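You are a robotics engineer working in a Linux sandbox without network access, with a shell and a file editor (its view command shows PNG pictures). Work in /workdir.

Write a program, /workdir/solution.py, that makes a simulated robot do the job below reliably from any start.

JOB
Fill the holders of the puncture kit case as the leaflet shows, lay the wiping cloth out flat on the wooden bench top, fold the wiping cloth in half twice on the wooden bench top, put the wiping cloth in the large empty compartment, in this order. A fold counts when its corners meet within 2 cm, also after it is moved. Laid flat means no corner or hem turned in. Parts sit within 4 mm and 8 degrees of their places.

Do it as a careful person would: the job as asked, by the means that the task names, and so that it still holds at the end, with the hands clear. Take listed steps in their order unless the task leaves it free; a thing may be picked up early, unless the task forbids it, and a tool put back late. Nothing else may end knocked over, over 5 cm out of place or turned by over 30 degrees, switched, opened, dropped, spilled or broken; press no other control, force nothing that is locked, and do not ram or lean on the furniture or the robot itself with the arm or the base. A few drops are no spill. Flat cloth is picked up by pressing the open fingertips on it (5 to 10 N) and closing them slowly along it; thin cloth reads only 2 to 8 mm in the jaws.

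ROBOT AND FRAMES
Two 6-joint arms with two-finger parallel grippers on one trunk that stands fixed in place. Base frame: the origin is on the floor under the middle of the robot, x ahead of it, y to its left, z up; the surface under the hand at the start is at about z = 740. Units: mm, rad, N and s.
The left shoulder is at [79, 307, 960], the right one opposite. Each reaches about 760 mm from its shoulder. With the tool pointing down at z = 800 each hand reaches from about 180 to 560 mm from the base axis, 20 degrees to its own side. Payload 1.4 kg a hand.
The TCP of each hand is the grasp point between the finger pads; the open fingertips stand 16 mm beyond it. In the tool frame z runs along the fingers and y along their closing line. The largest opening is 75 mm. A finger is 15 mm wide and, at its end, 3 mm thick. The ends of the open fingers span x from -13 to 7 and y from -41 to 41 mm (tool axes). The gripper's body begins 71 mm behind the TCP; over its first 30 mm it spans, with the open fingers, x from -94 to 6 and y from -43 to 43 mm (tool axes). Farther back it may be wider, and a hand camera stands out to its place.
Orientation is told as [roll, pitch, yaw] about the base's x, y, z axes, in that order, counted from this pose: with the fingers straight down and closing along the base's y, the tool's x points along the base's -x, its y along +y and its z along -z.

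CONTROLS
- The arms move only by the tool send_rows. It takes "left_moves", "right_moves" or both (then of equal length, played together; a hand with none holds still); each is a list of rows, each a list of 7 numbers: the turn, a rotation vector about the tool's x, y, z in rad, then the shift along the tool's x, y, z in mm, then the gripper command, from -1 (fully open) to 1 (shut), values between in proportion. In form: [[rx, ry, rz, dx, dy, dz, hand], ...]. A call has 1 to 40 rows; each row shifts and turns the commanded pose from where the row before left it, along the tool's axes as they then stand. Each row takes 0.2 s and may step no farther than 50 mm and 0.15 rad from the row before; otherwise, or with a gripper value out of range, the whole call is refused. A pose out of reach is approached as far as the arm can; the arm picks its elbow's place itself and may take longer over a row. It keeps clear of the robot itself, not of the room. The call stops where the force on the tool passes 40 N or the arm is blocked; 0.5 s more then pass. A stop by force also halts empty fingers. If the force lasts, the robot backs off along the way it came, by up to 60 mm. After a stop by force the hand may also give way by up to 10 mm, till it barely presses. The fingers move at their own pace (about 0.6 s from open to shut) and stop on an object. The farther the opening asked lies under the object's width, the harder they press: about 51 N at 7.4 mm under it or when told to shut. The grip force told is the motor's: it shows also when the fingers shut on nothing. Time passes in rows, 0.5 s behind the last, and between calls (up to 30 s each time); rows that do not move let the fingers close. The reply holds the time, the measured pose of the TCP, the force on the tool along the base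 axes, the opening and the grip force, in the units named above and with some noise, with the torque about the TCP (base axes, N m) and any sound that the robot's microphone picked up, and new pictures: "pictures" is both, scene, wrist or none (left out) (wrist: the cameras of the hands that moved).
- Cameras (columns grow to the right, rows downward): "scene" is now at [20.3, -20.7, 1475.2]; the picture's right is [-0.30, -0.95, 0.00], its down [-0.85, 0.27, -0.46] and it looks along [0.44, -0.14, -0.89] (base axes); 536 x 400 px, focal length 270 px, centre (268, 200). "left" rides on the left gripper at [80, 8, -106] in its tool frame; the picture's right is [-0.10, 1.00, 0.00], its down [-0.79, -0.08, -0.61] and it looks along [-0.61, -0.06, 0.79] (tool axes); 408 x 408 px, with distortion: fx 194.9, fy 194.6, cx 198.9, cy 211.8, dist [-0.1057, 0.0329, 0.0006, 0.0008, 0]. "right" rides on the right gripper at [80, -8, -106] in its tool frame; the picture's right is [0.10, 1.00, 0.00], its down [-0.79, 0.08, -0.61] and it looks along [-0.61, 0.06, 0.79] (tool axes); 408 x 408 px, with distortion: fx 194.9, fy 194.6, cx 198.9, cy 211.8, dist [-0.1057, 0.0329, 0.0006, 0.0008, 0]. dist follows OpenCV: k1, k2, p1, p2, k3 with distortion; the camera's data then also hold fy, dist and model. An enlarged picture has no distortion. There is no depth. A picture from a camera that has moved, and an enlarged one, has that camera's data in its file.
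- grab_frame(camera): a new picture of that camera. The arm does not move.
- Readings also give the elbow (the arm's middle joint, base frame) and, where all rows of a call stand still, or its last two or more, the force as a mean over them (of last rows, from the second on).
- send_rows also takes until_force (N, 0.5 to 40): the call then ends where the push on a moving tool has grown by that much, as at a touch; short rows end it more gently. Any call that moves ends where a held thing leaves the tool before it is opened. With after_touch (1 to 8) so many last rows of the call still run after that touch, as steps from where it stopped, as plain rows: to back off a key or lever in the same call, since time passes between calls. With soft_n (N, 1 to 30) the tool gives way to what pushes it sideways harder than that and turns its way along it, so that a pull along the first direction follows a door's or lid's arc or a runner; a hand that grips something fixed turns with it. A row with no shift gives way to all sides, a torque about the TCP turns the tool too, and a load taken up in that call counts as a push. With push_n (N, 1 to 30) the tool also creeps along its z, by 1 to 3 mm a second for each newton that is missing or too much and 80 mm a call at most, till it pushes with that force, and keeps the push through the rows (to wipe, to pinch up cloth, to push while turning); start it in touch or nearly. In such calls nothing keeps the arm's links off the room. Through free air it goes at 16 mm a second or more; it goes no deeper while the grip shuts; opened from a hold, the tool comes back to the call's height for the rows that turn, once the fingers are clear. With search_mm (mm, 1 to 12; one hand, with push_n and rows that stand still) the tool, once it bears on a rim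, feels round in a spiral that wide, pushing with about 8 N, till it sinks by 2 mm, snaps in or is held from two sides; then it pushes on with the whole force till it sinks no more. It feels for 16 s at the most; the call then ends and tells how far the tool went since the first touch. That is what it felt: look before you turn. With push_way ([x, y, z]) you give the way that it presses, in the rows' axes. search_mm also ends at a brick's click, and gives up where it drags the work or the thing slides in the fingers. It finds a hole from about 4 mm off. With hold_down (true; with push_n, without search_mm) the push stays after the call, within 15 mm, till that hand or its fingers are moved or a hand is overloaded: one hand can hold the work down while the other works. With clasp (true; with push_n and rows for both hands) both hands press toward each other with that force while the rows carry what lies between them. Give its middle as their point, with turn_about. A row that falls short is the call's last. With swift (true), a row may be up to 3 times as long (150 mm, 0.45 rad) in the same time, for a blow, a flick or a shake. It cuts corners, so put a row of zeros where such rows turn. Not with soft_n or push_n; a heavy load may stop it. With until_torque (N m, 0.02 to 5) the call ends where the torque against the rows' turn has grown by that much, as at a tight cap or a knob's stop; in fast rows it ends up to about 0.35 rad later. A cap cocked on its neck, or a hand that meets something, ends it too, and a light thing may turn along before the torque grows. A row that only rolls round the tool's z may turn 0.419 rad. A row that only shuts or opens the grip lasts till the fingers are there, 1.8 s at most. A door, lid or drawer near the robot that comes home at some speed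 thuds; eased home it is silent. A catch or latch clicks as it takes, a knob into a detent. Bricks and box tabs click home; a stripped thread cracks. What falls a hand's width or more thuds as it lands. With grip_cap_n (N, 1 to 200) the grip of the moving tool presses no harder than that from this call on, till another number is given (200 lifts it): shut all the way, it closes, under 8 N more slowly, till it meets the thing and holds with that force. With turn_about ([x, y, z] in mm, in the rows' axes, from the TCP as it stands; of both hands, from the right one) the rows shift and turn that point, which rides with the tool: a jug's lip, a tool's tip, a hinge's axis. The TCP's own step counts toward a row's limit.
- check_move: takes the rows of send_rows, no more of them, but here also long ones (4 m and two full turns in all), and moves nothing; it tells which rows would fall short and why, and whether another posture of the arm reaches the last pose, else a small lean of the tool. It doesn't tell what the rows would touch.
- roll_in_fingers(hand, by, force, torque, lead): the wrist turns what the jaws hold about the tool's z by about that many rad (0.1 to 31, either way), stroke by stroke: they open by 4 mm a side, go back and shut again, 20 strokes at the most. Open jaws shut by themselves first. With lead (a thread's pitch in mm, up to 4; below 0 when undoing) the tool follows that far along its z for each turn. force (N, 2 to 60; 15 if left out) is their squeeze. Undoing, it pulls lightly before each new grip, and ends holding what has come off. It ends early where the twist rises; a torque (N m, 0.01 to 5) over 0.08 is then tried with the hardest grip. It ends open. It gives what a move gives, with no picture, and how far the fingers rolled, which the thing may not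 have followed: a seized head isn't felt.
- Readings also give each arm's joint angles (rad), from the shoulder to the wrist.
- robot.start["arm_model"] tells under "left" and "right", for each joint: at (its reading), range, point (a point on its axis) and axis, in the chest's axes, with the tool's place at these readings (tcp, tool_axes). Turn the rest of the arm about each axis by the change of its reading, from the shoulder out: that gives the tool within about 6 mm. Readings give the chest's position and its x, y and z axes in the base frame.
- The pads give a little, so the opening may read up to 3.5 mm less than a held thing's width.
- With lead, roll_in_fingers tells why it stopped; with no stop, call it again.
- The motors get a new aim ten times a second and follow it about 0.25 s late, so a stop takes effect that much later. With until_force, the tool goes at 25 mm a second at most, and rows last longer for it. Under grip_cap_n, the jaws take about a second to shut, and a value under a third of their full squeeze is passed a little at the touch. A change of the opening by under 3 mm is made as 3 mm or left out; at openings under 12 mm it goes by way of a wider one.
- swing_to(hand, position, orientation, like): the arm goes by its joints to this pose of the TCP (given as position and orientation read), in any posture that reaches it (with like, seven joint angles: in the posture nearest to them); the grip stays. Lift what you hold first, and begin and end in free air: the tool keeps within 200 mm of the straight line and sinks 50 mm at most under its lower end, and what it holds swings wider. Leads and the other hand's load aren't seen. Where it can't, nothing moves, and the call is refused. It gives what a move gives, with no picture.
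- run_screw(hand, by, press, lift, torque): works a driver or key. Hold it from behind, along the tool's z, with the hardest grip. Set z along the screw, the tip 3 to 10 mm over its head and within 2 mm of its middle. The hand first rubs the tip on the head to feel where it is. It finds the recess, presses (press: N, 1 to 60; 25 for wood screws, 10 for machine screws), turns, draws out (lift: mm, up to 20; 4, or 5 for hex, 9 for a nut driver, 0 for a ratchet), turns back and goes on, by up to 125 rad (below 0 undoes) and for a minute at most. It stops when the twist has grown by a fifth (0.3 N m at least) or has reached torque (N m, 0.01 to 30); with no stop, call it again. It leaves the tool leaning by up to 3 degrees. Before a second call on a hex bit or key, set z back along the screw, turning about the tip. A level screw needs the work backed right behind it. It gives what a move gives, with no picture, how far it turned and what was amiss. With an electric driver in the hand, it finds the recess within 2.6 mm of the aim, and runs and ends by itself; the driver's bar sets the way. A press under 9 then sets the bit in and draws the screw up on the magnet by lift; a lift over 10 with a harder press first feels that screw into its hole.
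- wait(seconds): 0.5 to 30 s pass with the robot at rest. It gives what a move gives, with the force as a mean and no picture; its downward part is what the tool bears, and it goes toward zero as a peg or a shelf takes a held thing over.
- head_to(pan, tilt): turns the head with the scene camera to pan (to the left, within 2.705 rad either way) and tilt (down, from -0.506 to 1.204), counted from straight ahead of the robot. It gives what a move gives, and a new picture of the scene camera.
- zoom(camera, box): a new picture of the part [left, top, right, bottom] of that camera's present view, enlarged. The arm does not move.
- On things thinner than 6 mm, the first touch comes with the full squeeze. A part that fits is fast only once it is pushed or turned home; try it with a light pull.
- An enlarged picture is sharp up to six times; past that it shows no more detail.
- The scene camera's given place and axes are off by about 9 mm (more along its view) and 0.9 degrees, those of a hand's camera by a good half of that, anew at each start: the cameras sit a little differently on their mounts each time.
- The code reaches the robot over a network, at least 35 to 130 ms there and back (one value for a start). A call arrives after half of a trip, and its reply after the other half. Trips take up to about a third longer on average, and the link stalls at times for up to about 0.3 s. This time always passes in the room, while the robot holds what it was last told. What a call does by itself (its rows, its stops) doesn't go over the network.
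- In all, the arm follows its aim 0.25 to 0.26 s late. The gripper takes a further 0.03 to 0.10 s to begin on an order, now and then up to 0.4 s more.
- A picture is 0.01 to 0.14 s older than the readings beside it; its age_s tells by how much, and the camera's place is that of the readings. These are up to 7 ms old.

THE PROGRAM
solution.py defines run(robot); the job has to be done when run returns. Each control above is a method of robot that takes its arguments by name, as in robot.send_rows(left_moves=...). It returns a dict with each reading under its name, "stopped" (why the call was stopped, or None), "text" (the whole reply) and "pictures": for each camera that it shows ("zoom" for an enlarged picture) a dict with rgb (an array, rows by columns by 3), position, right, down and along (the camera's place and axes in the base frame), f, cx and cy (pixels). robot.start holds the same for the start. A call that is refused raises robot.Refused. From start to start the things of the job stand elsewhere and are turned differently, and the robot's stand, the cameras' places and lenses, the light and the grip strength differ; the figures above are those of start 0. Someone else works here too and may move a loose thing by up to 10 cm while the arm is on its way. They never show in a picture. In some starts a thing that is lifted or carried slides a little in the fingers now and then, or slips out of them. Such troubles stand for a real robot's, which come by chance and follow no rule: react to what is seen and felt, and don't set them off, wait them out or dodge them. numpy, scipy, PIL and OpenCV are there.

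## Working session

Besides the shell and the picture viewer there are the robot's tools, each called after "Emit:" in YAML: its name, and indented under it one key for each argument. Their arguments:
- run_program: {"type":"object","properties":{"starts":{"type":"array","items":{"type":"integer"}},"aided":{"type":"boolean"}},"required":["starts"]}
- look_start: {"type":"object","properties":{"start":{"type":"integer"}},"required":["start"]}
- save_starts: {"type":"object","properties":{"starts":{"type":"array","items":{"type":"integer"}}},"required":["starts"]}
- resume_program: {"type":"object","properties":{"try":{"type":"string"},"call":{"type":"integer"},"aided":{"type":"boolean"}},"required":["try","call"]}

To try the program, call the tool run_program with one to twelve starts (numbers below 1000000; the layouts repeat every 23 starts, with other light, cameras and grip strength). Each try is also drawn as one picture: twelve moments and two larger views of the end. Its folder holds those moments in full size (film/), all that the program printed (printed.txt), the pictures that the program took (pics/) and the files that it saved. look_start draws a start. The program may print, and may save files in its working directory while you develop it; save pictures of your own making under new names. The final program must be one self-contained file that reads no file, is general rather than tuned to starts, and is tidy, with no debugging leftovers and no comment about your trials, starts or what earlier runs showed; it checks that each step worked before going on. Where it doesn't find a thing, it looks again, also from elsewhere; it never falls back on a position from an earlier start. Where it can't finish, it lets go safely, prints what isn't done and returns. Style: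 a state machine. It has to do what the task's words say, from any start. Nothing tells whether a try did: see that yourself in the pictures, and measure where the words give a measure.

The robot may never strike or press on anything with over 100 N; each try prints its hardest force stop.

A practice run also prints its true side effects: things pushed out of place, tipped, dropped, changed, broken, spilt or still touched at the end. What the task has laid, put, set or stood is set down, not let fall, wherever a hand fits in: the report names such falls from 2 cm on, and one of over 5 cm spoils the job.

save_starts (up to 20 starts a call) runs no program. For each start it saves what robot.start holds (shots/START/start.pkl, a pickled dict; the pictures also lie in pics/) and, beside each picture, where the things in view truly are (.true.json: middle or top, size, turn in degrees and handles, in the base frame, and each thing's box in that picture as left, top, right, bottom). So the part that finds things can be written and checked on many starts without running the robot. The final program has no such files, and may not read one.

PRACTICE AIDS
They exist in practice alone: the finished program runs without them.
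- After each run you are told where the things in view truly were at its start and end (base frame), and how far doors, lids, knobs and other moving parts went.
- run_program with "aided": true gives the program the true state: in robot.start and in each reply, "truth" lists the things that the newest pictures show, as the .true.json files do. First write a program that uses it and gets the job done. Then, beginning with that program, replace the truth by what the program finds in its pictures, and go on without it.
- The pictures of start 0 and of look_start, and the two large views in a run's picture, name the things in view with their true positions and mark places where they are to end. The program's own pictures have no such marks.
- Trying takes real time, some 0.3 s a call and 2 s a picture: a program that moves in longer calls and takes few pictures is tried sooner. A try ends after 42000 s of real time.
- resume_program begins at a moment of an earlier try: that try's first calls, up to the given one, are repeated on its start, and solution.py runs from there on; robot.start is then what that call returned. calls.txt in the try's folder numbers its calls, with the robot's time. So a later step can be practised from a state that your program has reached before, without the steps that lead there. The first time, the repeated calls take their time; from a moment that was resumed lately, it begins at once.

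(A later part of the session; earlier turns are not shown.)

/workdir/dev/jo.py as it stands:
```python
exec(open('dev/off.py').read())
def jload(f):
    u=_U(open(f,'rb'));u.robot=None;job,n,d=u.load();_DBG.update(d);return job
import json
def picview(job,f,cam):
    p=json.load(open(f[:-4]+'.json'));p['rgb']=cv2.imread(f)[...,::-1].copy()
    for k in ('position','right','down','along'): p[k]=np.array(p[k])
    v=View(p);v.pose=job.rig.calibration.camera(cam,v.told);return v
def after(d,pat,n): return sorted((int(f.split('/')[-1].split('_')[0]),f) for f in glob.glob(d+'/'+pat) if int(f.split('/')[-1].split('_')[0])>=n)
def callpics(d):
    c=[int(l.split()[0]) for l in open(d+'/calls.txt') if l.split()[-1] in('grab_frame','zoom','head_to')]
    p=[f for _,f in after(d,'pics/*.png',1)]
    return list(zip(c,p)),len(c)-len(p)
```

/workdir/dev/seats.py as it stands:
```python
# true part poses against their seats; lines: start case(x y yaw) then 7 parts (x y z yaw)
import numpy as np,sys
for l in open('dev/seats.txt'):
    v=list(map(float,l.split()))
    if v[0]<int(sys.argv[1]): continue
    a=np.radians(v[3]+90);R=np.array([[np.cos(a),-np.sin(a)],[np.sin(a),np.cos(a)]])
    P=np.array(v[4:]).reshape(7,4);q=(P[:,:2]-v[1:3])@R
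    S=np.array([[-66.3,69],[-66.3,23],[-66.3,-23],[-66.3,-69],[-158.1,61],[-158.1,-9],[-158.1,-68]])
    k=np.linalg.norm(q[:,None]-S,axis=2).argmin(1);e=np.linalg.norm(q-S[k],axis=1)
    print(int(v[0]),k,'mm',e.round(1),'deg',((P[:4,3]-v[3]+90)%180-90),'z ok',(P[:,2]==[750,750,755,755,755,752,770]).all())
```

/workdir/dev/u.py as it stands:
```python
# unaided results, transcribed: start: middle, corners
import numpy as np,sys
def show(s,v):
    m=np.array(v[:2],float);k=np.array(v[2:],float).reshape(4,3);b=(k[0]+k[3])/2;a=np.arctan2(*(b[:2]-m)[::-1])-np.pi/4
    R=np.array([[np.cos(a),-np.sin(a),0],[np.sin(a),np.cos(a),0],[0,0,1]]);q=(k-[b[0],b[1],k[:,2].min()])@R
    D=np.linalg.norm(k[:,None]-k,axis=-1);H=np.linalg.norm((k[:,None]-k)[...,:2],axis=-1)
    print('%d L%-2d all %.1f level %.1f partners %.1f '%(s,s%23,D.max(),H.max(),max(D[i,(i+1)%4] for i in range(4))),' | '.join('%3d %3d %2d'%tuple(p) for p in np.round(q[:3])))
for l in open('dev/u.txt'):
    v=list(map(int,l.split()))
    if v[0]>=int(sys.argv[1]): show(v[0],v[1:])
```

Emit:
run_program:
  starts: [185,186,187,188,189,190,191,192,193,194,195,196]

```text
start 185: the program ran to its end; ended at 1040 s after 687 calls; force stops 0; side effects: none; picture: runs/137_start185/film.png
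truly, at the start (base frame, mm): puncture kit case middle [389.0, -122.0, 751.0], turned 118.0 degrees; tyre lever middle [337.0, 268.0, 755.0], turned -74.0 degrees; tyre lever middle [330.0, 153.0, 755.0], turned -90.0 degrees; gas cartridge middle [330.0, 197.0, 760.0], turned -90.0 degrees; gas cartridge middle [330.0, 107.0, 760.0], turned -90.0 degrees; patch tin middle [200.0, 114.0, 760.0], turned -90.0 degrees; spoke key middle [200.0, 184.0, 757.0], turned -90.0 degrees; glue bottle middle [225.0, 242.0, 775.0], turned -52.0 degrees; wiping cloth middle [610.0, 237.0, 761.0], its own corners [[646.0, 266.0, 741.0], [678.0, 196.0, 741.0], [530.0, 184.0, 741.0], [574.0, 355.0, 741.0]], 32% lying open; wooden bench top top [540.0, -250.0, 740.0], turned -90.0 degrees; large empty compartment top [304.0, -167.0, 744.0], turned 118.0 degrees; puncture parts board middle [270.0, 175.0, 746.0], turned -90.0 degrees
truly, at the end (base frame, mm): puncture kit case middle [390.0, -128.0, 751.0], turned 118.0 degrees; tyre lever middle [461.0, -118.0, 750.0], turned 118.0 degrees; tyre lever middle [481.0, -159.0, 750.0], turned 118.0 degrees; gas cartridge middle [438.0, -78.0, 755.0], turned 118.0 degrees; gas cartridge middle [417.0, -37.0, 755.0], turned 118.0 degrees; patch tin middle [558.0, -109.0, 755.0], turned 177.0 degrees; spoke key middle [527.0, -47.0, 752.0], turned -148.0 degrees; glue bottle middle [499.0, 5.0, 770.0], turned -127.0 degrees; wiping cloth middle [306.0, -169.0, 749.0], its own corners [[328.0, -84.0, 746.0], [325.0, -84.0, 756.0], [332.0, -83.0, 760.0], [329.0, -84.0, 745.0]], 26% lying open; wooden bench top top [540.0, -250.0, 740.0], turned -90.0 degrees; large empty compartment top [305.0, -172.0, 744.0], turned 118.0 degrees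; puncture parts board middle [270.0, 175.0, 746.0], turned -90.0 degrees
Setback in place: the tyre lever does not sit in its holder
Setback in pick: there is no way to grip the spoke key
The kit is packed.

start 186: the program ran to its end; ended at 847 s after 571 calls; force stops 0; side effects: none; picture: runs/137_start186/film.png
truly, at the start (base frame, mm): puncture kit case middle [339.0, -52.0, 751.0], turned -91.0 degrees; tyre lever middle [395.0, 105.0, 755.0], turned -90.0 degrees; tyre lever middle [330.0, 153.0, 755.0], turned -90.0 degrees; gas cartridge middle [330.0, 197.0, 760.0], turned -90.0 degrees; gas cartridge middle [284.0, 100.0, 760.0], turned -61.0 degrees; patch tin middle [349.0, 258.0, 760.0], turned -45.0 degrees; spoke key middle [248.0, 238.0, 757.0], turned 10.0 degrees; glue bottle middle [182.0, 129.0, 775.0], turned -170.0 degrees; wiping cloth middle [555.0, 296.0, 757.0], its own corners [[578.0, 324.0, 744.0], [626.0, 273.0, 741.0], [494.0, 244.0, 741.0], [462.0, 387.0, 739.0]], 27% lying open; wooden bench top top [540.0, -250.0, 740.0], turned -90.0 degrees; large empty compartment top [435.0, -54.0, 744.0], turned -91.0 degrees; puncture parts board middle [270.0, 175.0, 746.0], turned -90.0 degrees
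truly, at the end (base frame, mm): puncture kit case middle [343.0, -55.0, 751.0], turned -89.0 degrees; tyre lever middle [278.0, -32.0, 750.0], turned -89.0 degrees; tyre lever middle [277.0, 15.0, 750.0], turned -89.0 degrees; gas cartridge middle [278.0, -80.0, 755.0], turned -89.0 degrees; gas cartridge middle [278.0, -124.0, 755.0], turned -89.0 degrees; patch tin middle [184.0, 5.0, 755.0], turned -102.0 degrees; spoke key middle [185.0, -66.0, 752.0], turned -31.0 degrees; glue bottle middle [186.0, -125.0, 770.0], turned 175.0 degrees; wiping cloth middle [425.0, -51.0, 749.0], its own corners [[467.0, 24.0, 747.0], [469.0, 27.0, 757.0], [476.0, 24.0, 758.0], [468.0, 26.0, 745.0]], 27% lying open; wooden bench top top [540.0, -250.0, 740.0], turned -90.0 degrees; large empty compartment top [439.0, -54.0, 744.0], turned -89.0 degrees; puncture parts board middle [270.0, 175.0, 746.0], turned -90.0 degrees
The kit is packed.

start 187: the program ran to its end; ended at 845 s after 562 calls; force stops 0; side effects: none; picture: runs/137_start187/film.png
truly, at the start (base frame, mm): puncture kit case middle [405.0, 43.0, 751.0], turned -99.0 degrees; tyre lever middle [410.0, 389.0, 755.0], turned -95.0 degrees; tyre lever middle [403.0, 299.0, 755.0], turned -95.0 degrees; gas cartridge middle [254.0, 332.0, 760.0], turned -10.0 degrees; gas cartridge middle [399.0, 253.0, 760.0], turned -95.0 degrees; patch tin middle [306.0, 260.0, 760.0], turned -108.0 degrees; spoke key middle [314.0, 348.0, 757.0], turned -84.0 degrees; glue bottle middle [325.0, 407.0, 775.0], turned 8.0 degrees; wiping cloth middle [566.0, 362.0, 757.0], its own corners [[594.0, 386.0, 741.0], [639.0, 339.0, 741.0], [472.0, 297.0, 741.0], [508.0, 484.0, 741.0]], 31% lying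 open; wooden bench top top [590.0, -100.0, 740.0], turned -90.0 degrees; large empty compartment top [500.0, 28.0, 744.0], turned -99.0 degrees; puncture parts board middle [345.0, 326.0, 746.0], turned -95.0 degrees
truly, at the end (base frame, mm): puncture kit case middle [412.0, 42.0, 751.0], turned -101.0 degrees; tyre lever middle [352.0, 76.0, 750.0], turned -101.0 degrees; tyre lever middle [360.0, 122.0, 750.0], turned -102.0 degrees; gas cartridge middle [335.0, -13.0, 755.0], turned 80.0 degrees; gas cartridge middle [343.0, 32.0, 755.0], turned 79.0 degrees; patch tin middle [269.0, 132.0, 755.0], turned -136.0 degrees; spoke key middle [255.0, 64.0, 752.0], turned -159.0 degrees; glue bottle middle [243.0, 6.0, 770.0], turned -70.0 degrees; wiping cloth middle [510.0, 13.0, 748.0], its own corners [[578.0, 78.0, 747.0], [583.0, 71.0, 747.0], [579.0, 65.0, 751.0], [579.0, 69.0, 745.0]], 26% lying open; wooden bench top top [590.0, -100.0, 740.0], turned -90.0 degrees; large empty compartment top [506.0, 23.0, 744.0], turned -101.0 degrees; puncture parts board middle [345.0, 326.0, 746.0], turned -95.0 degrees
Setback in pick: a move was stopped: stopped in row 2 (left hand): the held thing left the tool; the commanded pose is now the measured one
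Setback in spread: the cloth is not where it was seen
The kit is packed.

start 188: the program ran to its end; ended at 787 s after 507 calls; force stops 0; side effects: none; picture: runs/137_start188/film.png
truly, at the start (base frame, mm): puncture kit case middle [402.0, 99.0, 751.0], turned -89.0 degrees; tyre lever middle [377.0, 389.0, 755.0], turned -91.0 degrees; tyre lever middle [375.0, 299.0, 755.0], turned -91.0 degrees; gas cartridge middle [295.0, 396.0, 760.0], turned 173.0 degrees; gas cartridge middle [374.0, 252.0, 760.0], turned -91.0 degrees; patch tin middle [244.0, 263.0, 760.0], turned -91.0 degrees; spoke key middle [245.0, 333.0, 757.0], turned -91.0 degrees; glue bottle middle [247.0, 392.0, 775.0], turned -91.0 degrees; wiping cloth middle [573.0, 433.0, 753.0], its own corners [[617.0, 457.0, 744.0], [635.0, 392.0, 741.0], [452.0, 383.0, 741.0], [500.0, 545.0, 722.0]], 32% lying open; wooden bench top top [590.0, -100.0, 740.0], turned -90.0 degrees; large empty compartment top [498.0, 101.0, 744.0], turned -89.0 degrees; puncture parts board middle [315.0, 322.0, 746.0], turned -91.0 degrees
truly, at the end (base frame, mm): puncture kit case middle [396.0, 89.0, 751.0], turned -87.0 degrees; tyre lever middle [325.0, 153.0, 750.0], turned -87.0 degrees; tyre lever middle [328.0, 107.0, 750.0], turned -87.0 degrees; gas cartridge middle [336.0, 17.0, 755.0], turned 95.0 degrees; gas cartridge middle [330.0, 63.0, 755.0], turned 93.0 degrees; patch tin middle [235.0, 140.0, 755.0], turned -114.0 degrees; spoke key middle [239.0, 70.0, 752.0], turned -132.0 degrees; glue bottle middle [243.0, 11.0, 770.0], turned -141.0 degrees; wiping cloth middle [498.0, 90.0, 748.0], its own corners [[541.0, 168.0, 748.0], [554.0, 163.0, 753.0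], [557.0, 160.0, 752.0], [551.0, 162.0, 745.0]], 26% lying open; wooden bench top top [590.0, -100.0, 740.0], turned -90.0 degrees; large empty compartment top [492.0, 95.0, 744.0], turned -87.0 degrees; puncture parts board middle [315.0, 322.0, 746.0], turned -91.0 degrees
The kit is packed.

start 189: the program ran to its end; ended at 883 s after 574 calls; force stops 0; side effects: none; picture: runs/137_start189/film.png
truly, at the start (base frame, mm): puncture kit case middle [438.0, -147.0, 751.0], turned -87.0 degrees; tyre lever middle [327.0, 201.0, 755.0], turned -78.0 degrees; tyre lever middle [369.0, 103.0, 755.0], turned -94.0 degrees; gas cartridge middle [371.0, 147.0, 760.0], turned -94.0 degrees; gas cartridge middle [366.0, 57.0, 760.0], turned -94.0 degrees; patch tin middle [254.0, 51.0, 760.0], turned -81.0 degrees; spoke key middle [264.0, 117.0, 757.0], turned 52.0 degrees; glue bottle middle [227.0, 219.0, 775.0], turned 13.0 degrees; wiping cloth middle [609.0, 244.0, 756.0], its own corners [[634.0, 284.0, 741.0], [673.0, 223.0, 741.0], [537.0, 170.0, 741.0], [514.0, 338.0, 734.0]], 28% lying open; wooden bench top top [590.0, -300.0, 740.0], turned -90.0 degrees; large empty compartment top [533.0, -142.0, 744.0], turned -87.0 degrees; puncture parts board middle [310.0, 129.0, 746.0], turned -94.0 degrees
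truly, at the end (base frame, mm): puncture kit case middle [442.0, -155.0, 751.0], turned -88.0 degrees; tyre lever middle [376.0, -134.0, 750.0], turned -88.0 degrees; tyre lever middle [375.0, -90.0, 750.0], turned -88.0 degrees; gas cartridge middle [378.0, -226.0, 755.0], turned -88.0 degrees; gas cartridge middle [377.0, -180.0, 755.0], turned -88.0 degrees; patch tin middle [282.0, -100.0, 755.0], turned -110.0 degrees; spoke key middle [285.0, -170.0, 752.0], turned 13.0 degrees; glue bottle middle [286.0, -230.0, 770.0], turned 79.0 degrees; wiping cloth middle [551.0, -162.0, 748.0], its own corners [[615.0, -96.0, 747.0], [616.0, -95.0, 753.0], [620.0, -97.0, 754.0], [614.0, -99.0, 745.0]], 27% lying open; wooden bench top top [590.0, -300.0, 740.0], turned -90.0 degrees; large empty compartment top [538.0, -152.0, 744.0], turned -88.0 degrees; puncture parts board middle [310.0, 129.0, 746.0], turned -94.0 degrees
Setback in place: a move was stopped: stopped in row 5 (right hand): the held thing left the tool; the commanded pose is now the measured one
The kit is packed.

start 190: the program ran to its end; ended at 900 s after 600 calls; force stops 0; side effects: none; picture: runs/137_start190/film.png
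truly, at the start (base frame, mm): puncture kit case middle [453.0, -196.0, 751.0], turned -105.0 degrees; tyre lever middle [475.0, 170.0, 754.0], turned -110.0 degrees; tyre lever middle [439.0, 48.0, 755.0], turned -89.0 degrees; gas cartridge middle [438.0, 92.0, 760.0], turned -89.0 degrees; gas cartridge middle [484.0, -6.0, 760.0], turned -105.0 degrees; patch tin middle [310.0, 6.0, 760.0], turned -89.0 degrees; spoke key middle [308.0, 76.0, 757.0], turned -89.0 degrees; glue bottle middle [342.0, 152.0, 775.0], turned -35.0 degrees; wiping cloth middle [689.0, 132.0, 756.0], its own corners [[745.0, 161.0, 741.0], [758.0, 89.0, 741.0], [627.0, 53.0, 743.0], [675.0, 258.0, 741.0]], 32% lying open; wooden bench top top [640.0, -350.0, 740.0], turned -90.0 degrees; large empty compartment top [546.0, -220.0, 744.0], turned -105.0 degrees; torch middle [489.0, 644.0, 970.0], turned 1.0 degrees; puncture parts board middle [378.0, 69.0, 746.0], turned -89.0 degrees
truly, at the end (base frame, mm): puncture kit case middle [453.0, -200.0, 751.0], turned -104.0 degrees; tyre lever middle [406.0, -115.0, 750.0], turned -104.0 degrees; tyre lever middle [394.0, -160.0, 750.0], turned -104.0 degrees; gas cartridge middle [374.0, -251.0, 755.0], turned -103.0 degrees; gas cartridge middle [385.0, -206.0, 755.0], turned -102.0 degrees; patch tin middle [314.0, -103.0, 755.0], turned -95.0 degrees; spoke key middle [298.0, -171.0, 752.0], turned -117.0 degrees; glue bottle middle [284.0, -228.0, 770.0], turned 25.0 degrees; wiping cloth middle [559.0, -228.0, 748.0], its own corners [[635.0, -175.0, 747.0], [633.0, -174.0, 754.0], [635.0, -177.0, 755.0], [633.0, -177.0, 745.0]], 26% lying open; wooden bench top top [640.0, -350.0, 740.0], turned -90.0 degrees; large empty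 compartment top [547.0, -223.0, 744.0], turned -104.0 degrees
Setback in pick: a move was stopped: stopped in row 2 (right hand): the held thing left the tool; the commanded pose is now the measured one
The kit is packed.

start 191: the program ran to its end; ended at 927 s after 608 calls; force stops 0; side effects: none; picture: runs/137_start191/film.png
truly, at the start (base frame, mm): puncture kit case middle [450.0, -86.0, 751.0], turned -94.0 degrees; tyre lever middle [369.0, 239.0, 755.0], turned -90.0 degrees; tyre lever middle [370.0, 149.0, 755.0], turned -90.0 degrees; gas cartridge middle [370.0, 193.0, 760.0], turned -90.0 degrees; gas cartridge middle [370.0, 103.0, 760.0], turned -90.0 degrees; patch tin middle [240.0, 110.0, 760.0], turned -90.0 degrees; spoke key middle [240.0, 180.0, 757.0], turned -90.0 degrees; glue bottle middle [265.0, 233.0, 775.0], turned 167.0 degrees; wiping cloth middle [622.0, 235.0, 752.0], its own corners [[654.0, 244.0, 743.0], [671.0, 186.0, 741.0], [503.0, 199.0, 743.0], [598.0, 364.0, 742.0]], 33% lying open; wooden bench top top [590.0, -250.0, 740.0], turned -90.0 degrees; large empty compartment top [546.0, -92.0, 744.0], turned -94.0 degrees; torch middle [439.0, 744.0, 970.0], turned 1.0 degrees; puncture parts board middle [310.0, 171.0, 746.0], turned -90.0 degrees
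truly, at the end (base frame, mm): puncture kit case middle [453.0, -93.0, 751.0], turned -94.0 degrees; tyre lever middle [390.0, -67.0, 750.0], turned -94.0 degrees; tyre lever middle [393.0, -22.0, 750.0], turned -94.0 degrees; gas cartridge middle [382.0, -158.0, 755.0], turned -94.0 degrees; gas cartridge middle [385.0, -113.0, 755.0], turned -95.0 degrees; patch tin middle [300.0, -23.0, 755.0], turned -91.0 degrees; spoke key middle [295.0, -92.0, 752.0], turned -109.0 degrees; glue bottle middle [291.0, -152.0, 770.0], turned -159.0 degrees; wiping cloth middle [556.0, -107.0, 748.0], its own corners [[623.0, -43.0, 747.0], [623.0, -44.0, 755.0], [626.0, -46.0, 757.0], [621.0, -46.0, 745.0]], 25% lying open; wooden bench top top [590.0, -250.0, 740.0], turned -90.0 degrees; large empty compartment top [549.0, -99.0, 744.0], turned -94.0 degrees; puncture parts board middle [310.0, 171.0, 746.0], turned -90.0 degrees
Setback in place: the glue bottle does not sit in its holder
The kit is packed.

start 192: the program ran to its end; ended at 856 s after 555 calls; force stops 0; side effects: none; picture: runs/137_start192/film.png
truly, at the start (base frame, mm): puncture kit case middle [418.0, -48.0, 751.0], turned -79.0 degrees; tyre lever middle [362.0, 328.0, 752.0], turned 75.0 degrees; tyre lever middle [356.0, 201.0, 755.0], turned -89.0 degrees; gas cartridge middle [355.0, 245.0, 760.0], turned -89.0 degrees; gas cartridge middle [357.0, 155.0, 760.0], turned -89.0 degrees; patch tin middle [227.0, 160.0, 760.0], turned -89.0 degrees; spoke key middle [253.0, 217.0, 757.0], turned 157.0 degrees; glue bottle middle [225.0, 289.0, 775.0], turned -89.0 degrees; wiping cloth middle [631.0, 326.0, 756.0], its own corners [[668.0, 349.0, 741.0], [681.0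, 277.0, 741.0], [528.0, 265.0, 742.0], [602.0, 439.0, 705.0]], 33% lying open; wooden bench top top [590.0, -200.0, 740.0], turned -90.0 degrees; large empty compartment top [512.0, -29.0, 744.0], turned -79.0 degrees; puncture parts board middle [296.0, 222.0, 746.0], turned -89.0 degrees
truly, at the end (base frame, mm): puncture kit case middle [414.0, -51.0, 751.0], turned -77.0 degrees; tyre lever middle [343.0, -43.0, 750.0], turned -78.0 degrees; tyre lever middle [336.0, 1.0, 750.0], turned -77.0 degrees; gas cartridge middle [365.0, -132.0, 755.0], turned -77.0 degrees; gas cartridge middle [353.0, -87.0, 755.0], turned -77.0 degrees; patch tin middle [246.0, -27.0, 755.0], turned -104.0 degrees; spoke key middle [262.0, -94.0, 752.0], turned 134.0 degrees; glue bottle middle [275.0, -153.0, 770.0], turned -77.0 degrees; wiping cloth middle [516.0, -36.0, 748.0], its own corners [[556.0, 46.0, 747.0], [557.0, 46.0, 755.0], [559.0, 42.0, 754.0], [556.0, 46.0, 745.0]], 26% lying open; wooden bench top top [590.0, -200.0, 740.0], turned -90.0 degrees; large empty compartment top [508.0, -30.0, 744.0], turned -77.0 degrees; puncture parts board middle [296.0, 222.0, 746.0], turned -89.0 degrees
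Setback in place: a move was stopped: stopped in row 7 (left hand): the held thing left the tool; the commanded pose is now the measured one
The kit is packed.

start 193: the program ran to its end; ended at 1055 s after 677 calls; force stops 0; side effects: none; picture: runs/137_start193/film.png
truly, at the start (base frame, mm): puncture kit case middle [404.0, -262.0, 751.0], turned -75.0 degrees; tyre lever middle [338.0, 110.0, 755.0], turned -113.0 degrees; tyre lever middle [380.0, 3.0, 755.0], turned -90.0 degrees; gas cartridge middle [520.0, 53.0, 751.0], turned -37.0 degrees; gas cartridge middle [355.0, -43.0, 760.0], turned 90.0 degrees; patch tin middle [266.0, -28.0, 760.0], turned -91.0 degrees; spoke key middle [451.0, -41.0, 755.0], turned -16.0 degrees; glue bottle middle [238.0, 167.0, 753.0], turned 0.0 degrees; wiping cloth middle [643.0, 116.0, 757.0], its own corners [[665.0, 154.0, 741.0], [726.0, 106.0, 741.0], [583.0, 24.0, 742.0], [556.0, 221.0, 741.0]], 31% lying open; wooden bench top top [590.0, -400.0, 740.0], turned -90.0 degrees; large empty compartment top [497.0, -237.0, 744.0], turned -75.0 degrees; torch middle [439.0, 594.0, 970.0], turned 1.0 degrees; puncture parts board middle [320.0, 25.0, 746.0], turned -90.0 degrees
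truly, at the end (base frame, mm): puncture kit case middle [405.0, -264.0, 751.0], turned -76.0 degrees; tyre lever middle [336.0, -257.0, 750.0], turned -75.0 degrees; tyre lever middle [325.0, -212.0, 750.0], turned -76.0 degrees; gas cartridge middle [347.0, -303.0, 755.0], turned -76.0 degrees; gas cartridge middle [359.0, -347.0, 755.0], turned 104.0 degrees; patch tin middle [236.0, -243.0, 755.0], turned -102.0 degrees; spoke key middle [255.0, -313.0, 752.0], turned -107.0 degrees; glue bottle middle [268.0, -369.0, 770.0], turned 71.0 degrees; wiping cloth middle [519.0, -249.0, 748.0], its own corners [[572.0, -174.0, 747.0], [579.0, -176.0, 746.0], [581.0, -180.0, 747.0], [572.0, -177.0, 745.0]], 26% lying open; wooden bench top top [590.0, -400.0, 740.0], turned -90.0 degrees; large empty compartment top [498.0, -240.0, 744.0], turned -76.0 degrees; torch middle [439.0, 594.0, 970.0], turned 1.0 degrees
Setback in pick: the gas cartridge was not gripped
Setback in pick: the gas cartridge was not gripped
The kit is packed.

start 194: the program ran to its end; ended at 939 s after 604 calls; force stops 0; side effects: none; picture: runs/137_start194/film.png
truly, at the start (base frame, mm): puncture kit case middle [348.0, -202.0, 751.0], turned 79.0 degrees; tyre lever middle [309.0, 177.0, 754.0], turned -63.0 degrees; tyre lever middle [321.0, 52.0, 755.0], turned -96.0 degrees; gas cartridge middle [326.0, 95.0, 760.0], turned -96.0 degrees; gas cartridge middle [316.0, 6.0, 760.0], turned -96.0 degrees; patch tin middle [188.0, 27.0, 760.0], turned -96.0 degrees; spoke key middle [212.0, 110.0, 757.0], turned 169.0 degrees; glue bottle middle [182.0, 177.0, 775.0], turned 125.0 degrees; wiping cloth middle [583.0, 184.0, 760.0], its own corners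 [[623.0, 199.0, 741.0], [648.0, 104.0, 741.0], [474.0, 149.0, 743.0], [558.0, 297.0, 716.0]], 27% lying open; wooden bench top top [540.0, -350.0, 740.0], turned -90.0 degrees; large empty compartment top [254.0, -184.0, 744.0], turned 79.0 degrees; puncture parts board middle [264.0, 80.0, 746.0], turned -96.0 degrees
truly, at the end (base frame, mm): puncture kit case middle [353.0, -208.0, 751.0], turned 78.0 degrees; tyre lever middle [403.0, -288.0, 750.0], turned 77.0 degrees; tyre lever middle [413.0, -243.0, 750.0], turned 77.0 degrees; gas cartridge middle [431.0, -152.0, 755.0], turned -102.0 degrees; gas cartridge middle [422.0, -199.0, 755.0], turned 78.0 degrees; patch tin middle [495.0, -300.0, 755.0], turned -76.0 degrees; spoke key middle [509.0, -232.0, 752.0], turned -137.0 degrees; glue bottle middle [522.0, -174.0, 770.0], turned -162.0 degrees; wiping cloth middle [271.0, -193.0, 748.0], its own corners [[347.0, -143.0, 747.0], [346.0, -141.0, 749.0], [349.0, -144.0, 750.0], [347.0, -145.0, 745.0]], 26% lying open; wooden bench top top [540.0, -350.0, 740.0], turned -90.0 degrees; large empty compartment top [259.0, -188.0, 744.0], turned 78.0 degrees; torch middle [389.0, 644.0, 970.0], turned 1.0 degrees
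Setback in pick: the tyre lever is not where it was seen
The kit is packed.

start 195: the program ran to its end; ended at 841 s after 586 calls; force stops 0; side effects: none; picture: runs/137_start195/film.png
truly, at the start (base frame, mm): puncture kit case middle [453.0, -28.0, 751.0], turned -99.0 degrees; tyre lever middle [367.0, 325.0, 754.0], turned -34.0 degrees; tyre lever middle [385.0, 202.0, 755.0], turned -93.0 degrees; gas cartridge middle [387.0, 245.0, 760.0], turned -93.0 degrees; gas cartridge middle [383.0, 155.0, 760.0], turned -93.0 degrees; patch tin middle [268.0, 177.0, 760.0], turned 42.0 degrees; spoke key middle [289.0, 240.0, 757.0], turned 93.0 degrees; glue bottle middle [291.0, 293.0, 775.0], turned -9.0 degrees; wiping cloth middle [601.0, 311.0, 757.0], its own corners [[632.0, 347.0, 745.0], [666.0, 295.0, 741.0], [518.0, 282.0, 741.0], [532.0, 416.0, 741.0]], 28% lying open; wooden bench top top [590.0, -200.0, 740.0], turned -90.0 degrees; large empty compartment top [547.0, -44.0, 744.0], turned -99.0 degrees; puncture parts board middle [326.0, 226.0, 746.0], turned -93.0 degrees
truly, at the end (base frame, mm): puncture kit case middle [440.0, -37.0, 751.0], turned -99.0 degrees; tyre lever middle [376.0, -4.0, 750.0], turned -99.0 degrees; tyre lever middle [387.0, 41.0, 750.0], turned -99.0 degrees; gas cartridge middle [365.0, -93.0, 755.0], turned -99.0 degrees; gas cartridge middle [369.0, -49.0, 755.0], turned -99.0 degrees; patch tin middle [292.0, 49.0, 755.0], turned 35.0 degrees; spoke key middle [281.0, -20.0, 752.0], turned 56.0 degrees; glue bottle middle [273.0, -79.0, 770.0], turned -56.0 degrees; wiping cloth middle [532.0, -49.0, 748.0], its own corners [[600.0, 13.0, 747.0], [599.0, 12.0, 754.0],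 [602.0, 10.0, 755.0], [600.0, 9.0, 745.0]], 25% lying open; wooden bench top top [590.0, -200.0, 740.0], turned -90.0 degrees; large empty compartment top [534.0, -52.0, 744.0], turned -99.0 degrees; puncture parts board middle [326.0, 226.0, 746.0], turned -93.0 degrees
The kit is packed.

start 196: the program ran to its end; ended at 886 s after 617 calls; force stops 0; side effects: none; picture: runs/137_start196/film.png
truly, at the start (base frame, mm): puncture kit case middle [449.0, -153.0, 751.0], turned -73.0 degrees; tyre lever middle [380.0, 193.0, 755.0], turned -90.0 degrees; tyre lever middle [380.0, 103.0, 755.0], turned -90.0 degrees; gas cartridge middle [380.0, 147.0, 760.0], turned -90.0 degrees; gas cartridge middle [380.0, 57.0, 760.0], turned -90.0 degrees; patch tin middle [250.0, 64.0, 760.0], turned -90.0 degrees; spoke key middle [250.0, 134.0, 757.0], turned -90.0 degrees; glue bottle middle [257.0, 246.0, 753.0], turned 180.0 degrees; wiping cloth middle [610.0, 206.0, 755.0], its own corners [[632.0, 230.0, 741.0], [674.0, 159.0, 741.0], [527.0, 148.0, 743.0], [554.0, 328.0, 741.0]], 30% lying open; large empty compartment top [541.0, -125.0, 744.0], turned -73.0 degrees; puncture parts board middle [320.0, 125.0, 746.0], turned -90.0 degrees
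truly, at the end (base frame, mm): puncture kit case middle [444.0, -163.0, 751.0], turned -75.0 degrees; tyre lever middle [363.0, -112.0, 750.0], turned -75.0 degrees; tyre lever middle [373.0, -158.0, 750.0], turned -74.0 degrees; gas cartridge middle [384.0, -201.0, 755.0], turned -75.0 degrees; gas cartridge middle [399.0, -247.0, 755.0], turned -75.0 degrees; patch tin middle [277.0, -144.0, 755.0], turned -128.0 degrees; spoke key middle [293.0, -212.0, 752.0], turned -150.0 degrees; glue bottle middle [308.0, -269.0, 770.0], turned -6.0 degrees; wiping cloth middle [543.0, -144.0, 748.0], its own corners [[586.0, -64.0, 747.0], [583.0, -70.0, 756.0], [590.0, -66.0, 760.0], [587.0, -67.0, 745.0]], 26% lying open; wooden bench top top [590.0, -300.0, 740.0], turned -90.0 degrees; large empty compartment top [537.0, -138.0, 744.0], turned -75.0 degrees; puncture parts board middle [320.0, 125.0, 746.0], turned -90.0 degrees; torch middle [439.0, 694.0, 970.0], turned 1.0 degrees
The kit is packed.
```

```bash
cd /workdir && cat >> dev/u.txt <<'E'
185 306 -169 328 -84 746 325 -84 756 332 -83 760 329 -84 745
186 425 -51 467 24 747 469 27 757 476 24 758 468 26 745
187 510 13 578 78 747 583 71 747 579 65 751 579 69 745
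188 498 90 541 168 748 554 163 753 557 160 752 551 162 745
189 551 -162 615 -96 747 616 -95 753 620 -97 754 614 -99 745
190 559 -228 635 -175 747 633 -174 754 635 -177 755 633 -177 745
191 556 -107 623 -43 747 623 -44 755 626 -46 757 621 -46 745
192 516 -36 556 46 747 557 46 755 559 42 754 556 46 745
193 519 -249 572 -174 747 579 -176 746 581 -180 747 572 -177 745
194 271 -193 347 -143 747 346 -141 749 349 -144 750 347 -145 745
195 532 -49 600 13 747 599 12 754 602 10 755 600 9 745
196 543 -144 586 -64 747 583 -70 756 590 -66 760 587 -67 745
E
cat >> dev/seats.txt <<'E'
185 390 -128 118 461 -118 750 118 481 -159 750 118 438 -78 755 118 417 -37 755 118 558 -109 755 0 527 -47 752 0 499 5 770 0
186 343 -55 -89 278 -32 750 -89 277 15 750 -89 278 -80 755 -89 278 -124 755 -89 184 5 755 0 185 -66 752 0 186 -125 770 0
187 412 42 -101 352 76 750 -101 360 122 750 -102 335 -13 755 80 343 32 755 79 269 132 755 0 255 64 752 0 243 6 770 0
188 396 89 -87 325 153 750 -87 328 107 750 -87 336 17 755 95 330 63 755 93 235 140 755 0 239 70 752 0 243 11 770 0
189 442 -155 -88 376 -134 750 -88 375 -90 750 -88 378 -226 755 -88 377 -180 755 -88 282 -100 755 0 285 -170 752 0 286 -230 770 0
190 453 -200 -104 406 -115 750 -104 394 -160 750 -104 374 -251 755 -103 385 -206 755 -102 314 -103 755 0 298 -171 752 0 284 -228 770 0
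191 453 -93 -94 390 -67 750 -94 393 -22 750 -94 382 -158 755 -94 385 -113 755 -95 300 -23 755 0 295 -92 752 0 291 -152 770 0
192 414 -51 -77 343 -43 750 -78 336 1 750 -77 365 -132 755 -77 353 -87 755 -77 246 -27 755 0 262 -94 752 0 275 -153 770 0
193 405 -264 -76 336 -257 750 -75 325 -212 750 -76 347 -303 755 -76 359 -347 755 104 236 -243 755 0 255 -313 752 0 268 -369 770 0
194 353 -208 78 403 -288 750 77 413 -243 750 77 431 -152 755 -102 422 -199 755 78 495 -300 755 0 509 -232 752 0 522 -174 770 0
195 440 -37 -99 376 -4 750 -99 387 41 750 -99 365 -93 755 -99 369 -49 755 -99 292 49 755 0 281 -20 752 0 273 -79 770 0
196 444 -163 -75 363 -112 750 -75 373 -158 750 -74 384 -201 755 -75 399 -247 755 -75 277 -144 755 0 293 -212 752 0 308 -269 770 0
E
python3 dev/u.py 185; python3 dev/seats.py 185; cat dev/ue.py; cat dev/um.py
```

```text
185 L1  all 15.3 level 7.1 partners 15.3    0   0  1 |  -3   2 11 |   4  -1 15
186 L2  all 15.4 level 9.0 partners 15.4   -1  -1  2 |   2   2 12 |   8  -3 13
187 L3  all 13.6 level 13.0 partners 9.3   -1   4  2 |   5  -2  2 |   1  -8  6
188 L4  all 18.3 level 17.9 partners 14.8   -4   4  3 |   7  -4  8 |  10  -7  7
189 L5  all 11.0 level 6.3 partners 11.0    1   1  2 |   2   2  8 |   6   0  9
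190 L6  all 10.2 level 3.6 partners 10.2    1   1  2 |  -1   2  9 |   1  -1 10
191 L7  all 13.0 level 5.0 partners 13.0    1   2  2 |   1   1 10 |   4  -1 12
192 L8  all 10.3 level 5.0 partners 10.3    0   0  2 |   1   0 10 |   2  -5  9
193 L9  all 10.8 level 10.8 partners 9.7    0   1  2 |   7  -2  1 |   8  -6  2
194 L10 all 5.7 level 4.2 partners 5.5    0   1  2 |  -2   3  4 |   2   0  5
195 L11 all 10.2 level 4.0 partners 10.2    0   2  2 |  -1   1  9 |   2  -1 10
196 L12 all 15.3 level 8.1 partners 15.3    0   2  2 |  -5  -3 11 |   3  -1 15
185 [1 0 2 3 4 5 6] mm [1.9 1.2 1.5 1.4 1.4 2.  1.8] deg [0. 0. 0. 0.] z ok True
186 [1 0 2 3 4 5 6] mm [2.1 2.6 1.2 1.1 1.8 0.8 0.8] deg [0. 0. 0. 0.] z ok True
187 [1 0 3 2 4 5 6] mm [1.4 0.4 1.3 0.5 0.6 0.7 1. ] deg [ 0. -1.  1.  0.] z ok True
188 [0 1 3 2 4 5 6] mm [1.9 1.6 2.6 1.1 1.6 1.8 2.3] deg [0. 0. 2. 0.] z ok True
189 [1 0 3 2 4 5 6] mm [1.1 2.3 0.3 0.5 0.5 0.8 1.6] deg [0. 0. 0. 0.] z ok True
190 [0 1 3 2 4 5 6] mm [2.1 1.7 2.  1.9 0.6 0.8 0.9] deg [0. 0. 1. 2.] z ok True
191 [1 0 3 2 4 5 6] mm [2.2 2.8 0.8 1.7 1.9 1.1 2.2] deg [ 0.  0.  0. -1.] z ok True
192 [1 0 3 2 4 5 6] mm [1.3 2.1 1.1 2.1 0.3 1.3 0.3] deg [-1.  0.  0.  0.] z ok True
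193 [1 0 2 3 4 5 6] mm [1.2 1.5 1.  1.6 0.8 2.4 0.8] deg [1. 0. 0. 0.] z ok True
194 [0 1 3 2 4 5 6] mm [1.4 1.3 2.6 0.7 0.5 0.5 0.4] deg [-1. -1.  0.  0.] z ok True
195 [1 0 3 2 4 5 6] mm [2.1 1.8 2.2 1.9 1.7 1.8 0.5] deg [0. 0. 0. 0.] z ok True
196 [0 1 2 3 4 5 6] mm [1.8 1.  2.4 1.2 1.8 0.9 1.1] deg [0. 1. 0. 0.] z ok True
# unaided runs: flat cloth and final case, small
exec(open('dev/jo.py').read())
ims=[]
for d in sys.argv[1:]:
    cp,dd=callpics(d);z=[p for c,p in cp if 'zoom' in p]
    def area(f):
        im=cv2.imread(f);return im,largest(cloth_mask(cv2.GaussianBlur(im[...,::-1].astype(np.float32),(0,0),.8),np.ones(im.shape[:2],bool),1.0))
    im,m=area(z[-10]);y,x=np.nonzero(m);c=np.array([x.min()+x.max(),y.min()+y.max()])/2;r=max(np.ptp(x),np.ptp(y))*.53
    s=140/r;a=cv2.warpAffine(im,np.array([[s,0,140-s*c[0]],[0,s,140-s*c[1]]]),(280,280),flags=cv2.INTER_AREA)
    im=cv2.imread(z[-4]);h,w=im.shape[:2];s=280/h;b=cv2.warpAffine(cv2.GaussianBlur(im,(0,0),.7),np.array([[s,0,115-s*w/2],[0,s,0]]),(230,280))
    cv2.putText(a,d[-3:],(2,14),0,.5,(0,0,0));ims.append(np.hstack([a,b]))
while len(ims)%3: ims.append(0*ims[0])
cv2.imwrite('tmp/m.png',np.vstack([np.hstack(ims[i:i+3]) for i in range(0,len(ims),3)]))
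# unaided runs: flat, strip, packet, final zooms
exec(open('dev/jo.py').read())
ims=[];L=[]
for d in sys.argv[1:]:
    cp,dd=callpics(d);z=[p for c,p in cp if 'zoom' in p]
    for i in (-10,-8,-6,-4):
        im=cv2.imread(z[i]);m=largest(cloth_mask(cv2.GaussianBlur(im[...,::-1].astype(np.float32),(0,0),.8),np.ones(im.shape[:2],bool),1.0))
        y,x=np.nonzero(m);c=np.array([x.min()+x.max(),y.min()+y.max()])/2;r=max(np.ptp(x),np.ptp(y))*.56
        s=160/r;ims.append(cv2.warpAffine(im,np.array([[s,0,160-s*c[0]],[0,s,160-s*c[1]]]),(320,320),flags=cv2.INTER_CUBIC))
        cv2.putText(ims[-1],d[-3:],(2,14),0,.5,(0,0,0))
cv2.imwrite('tmp/m.png',np.vstack([np.hstack(ims[i:i+4]) for i in range(0,len(ims),4)]))
```

```bash
cd /workdir && sed -i 's/z\[-10\]/z[-11]/; s/z\[-4\]/z[-5]/' dev/ue.py && sed -i 's/(-10,-8,-6,-4)/(-11,-9,-7,-5)/' dev/um.py && python3 dev/ue.py runs/137_start*
```

```text
(no output)
```

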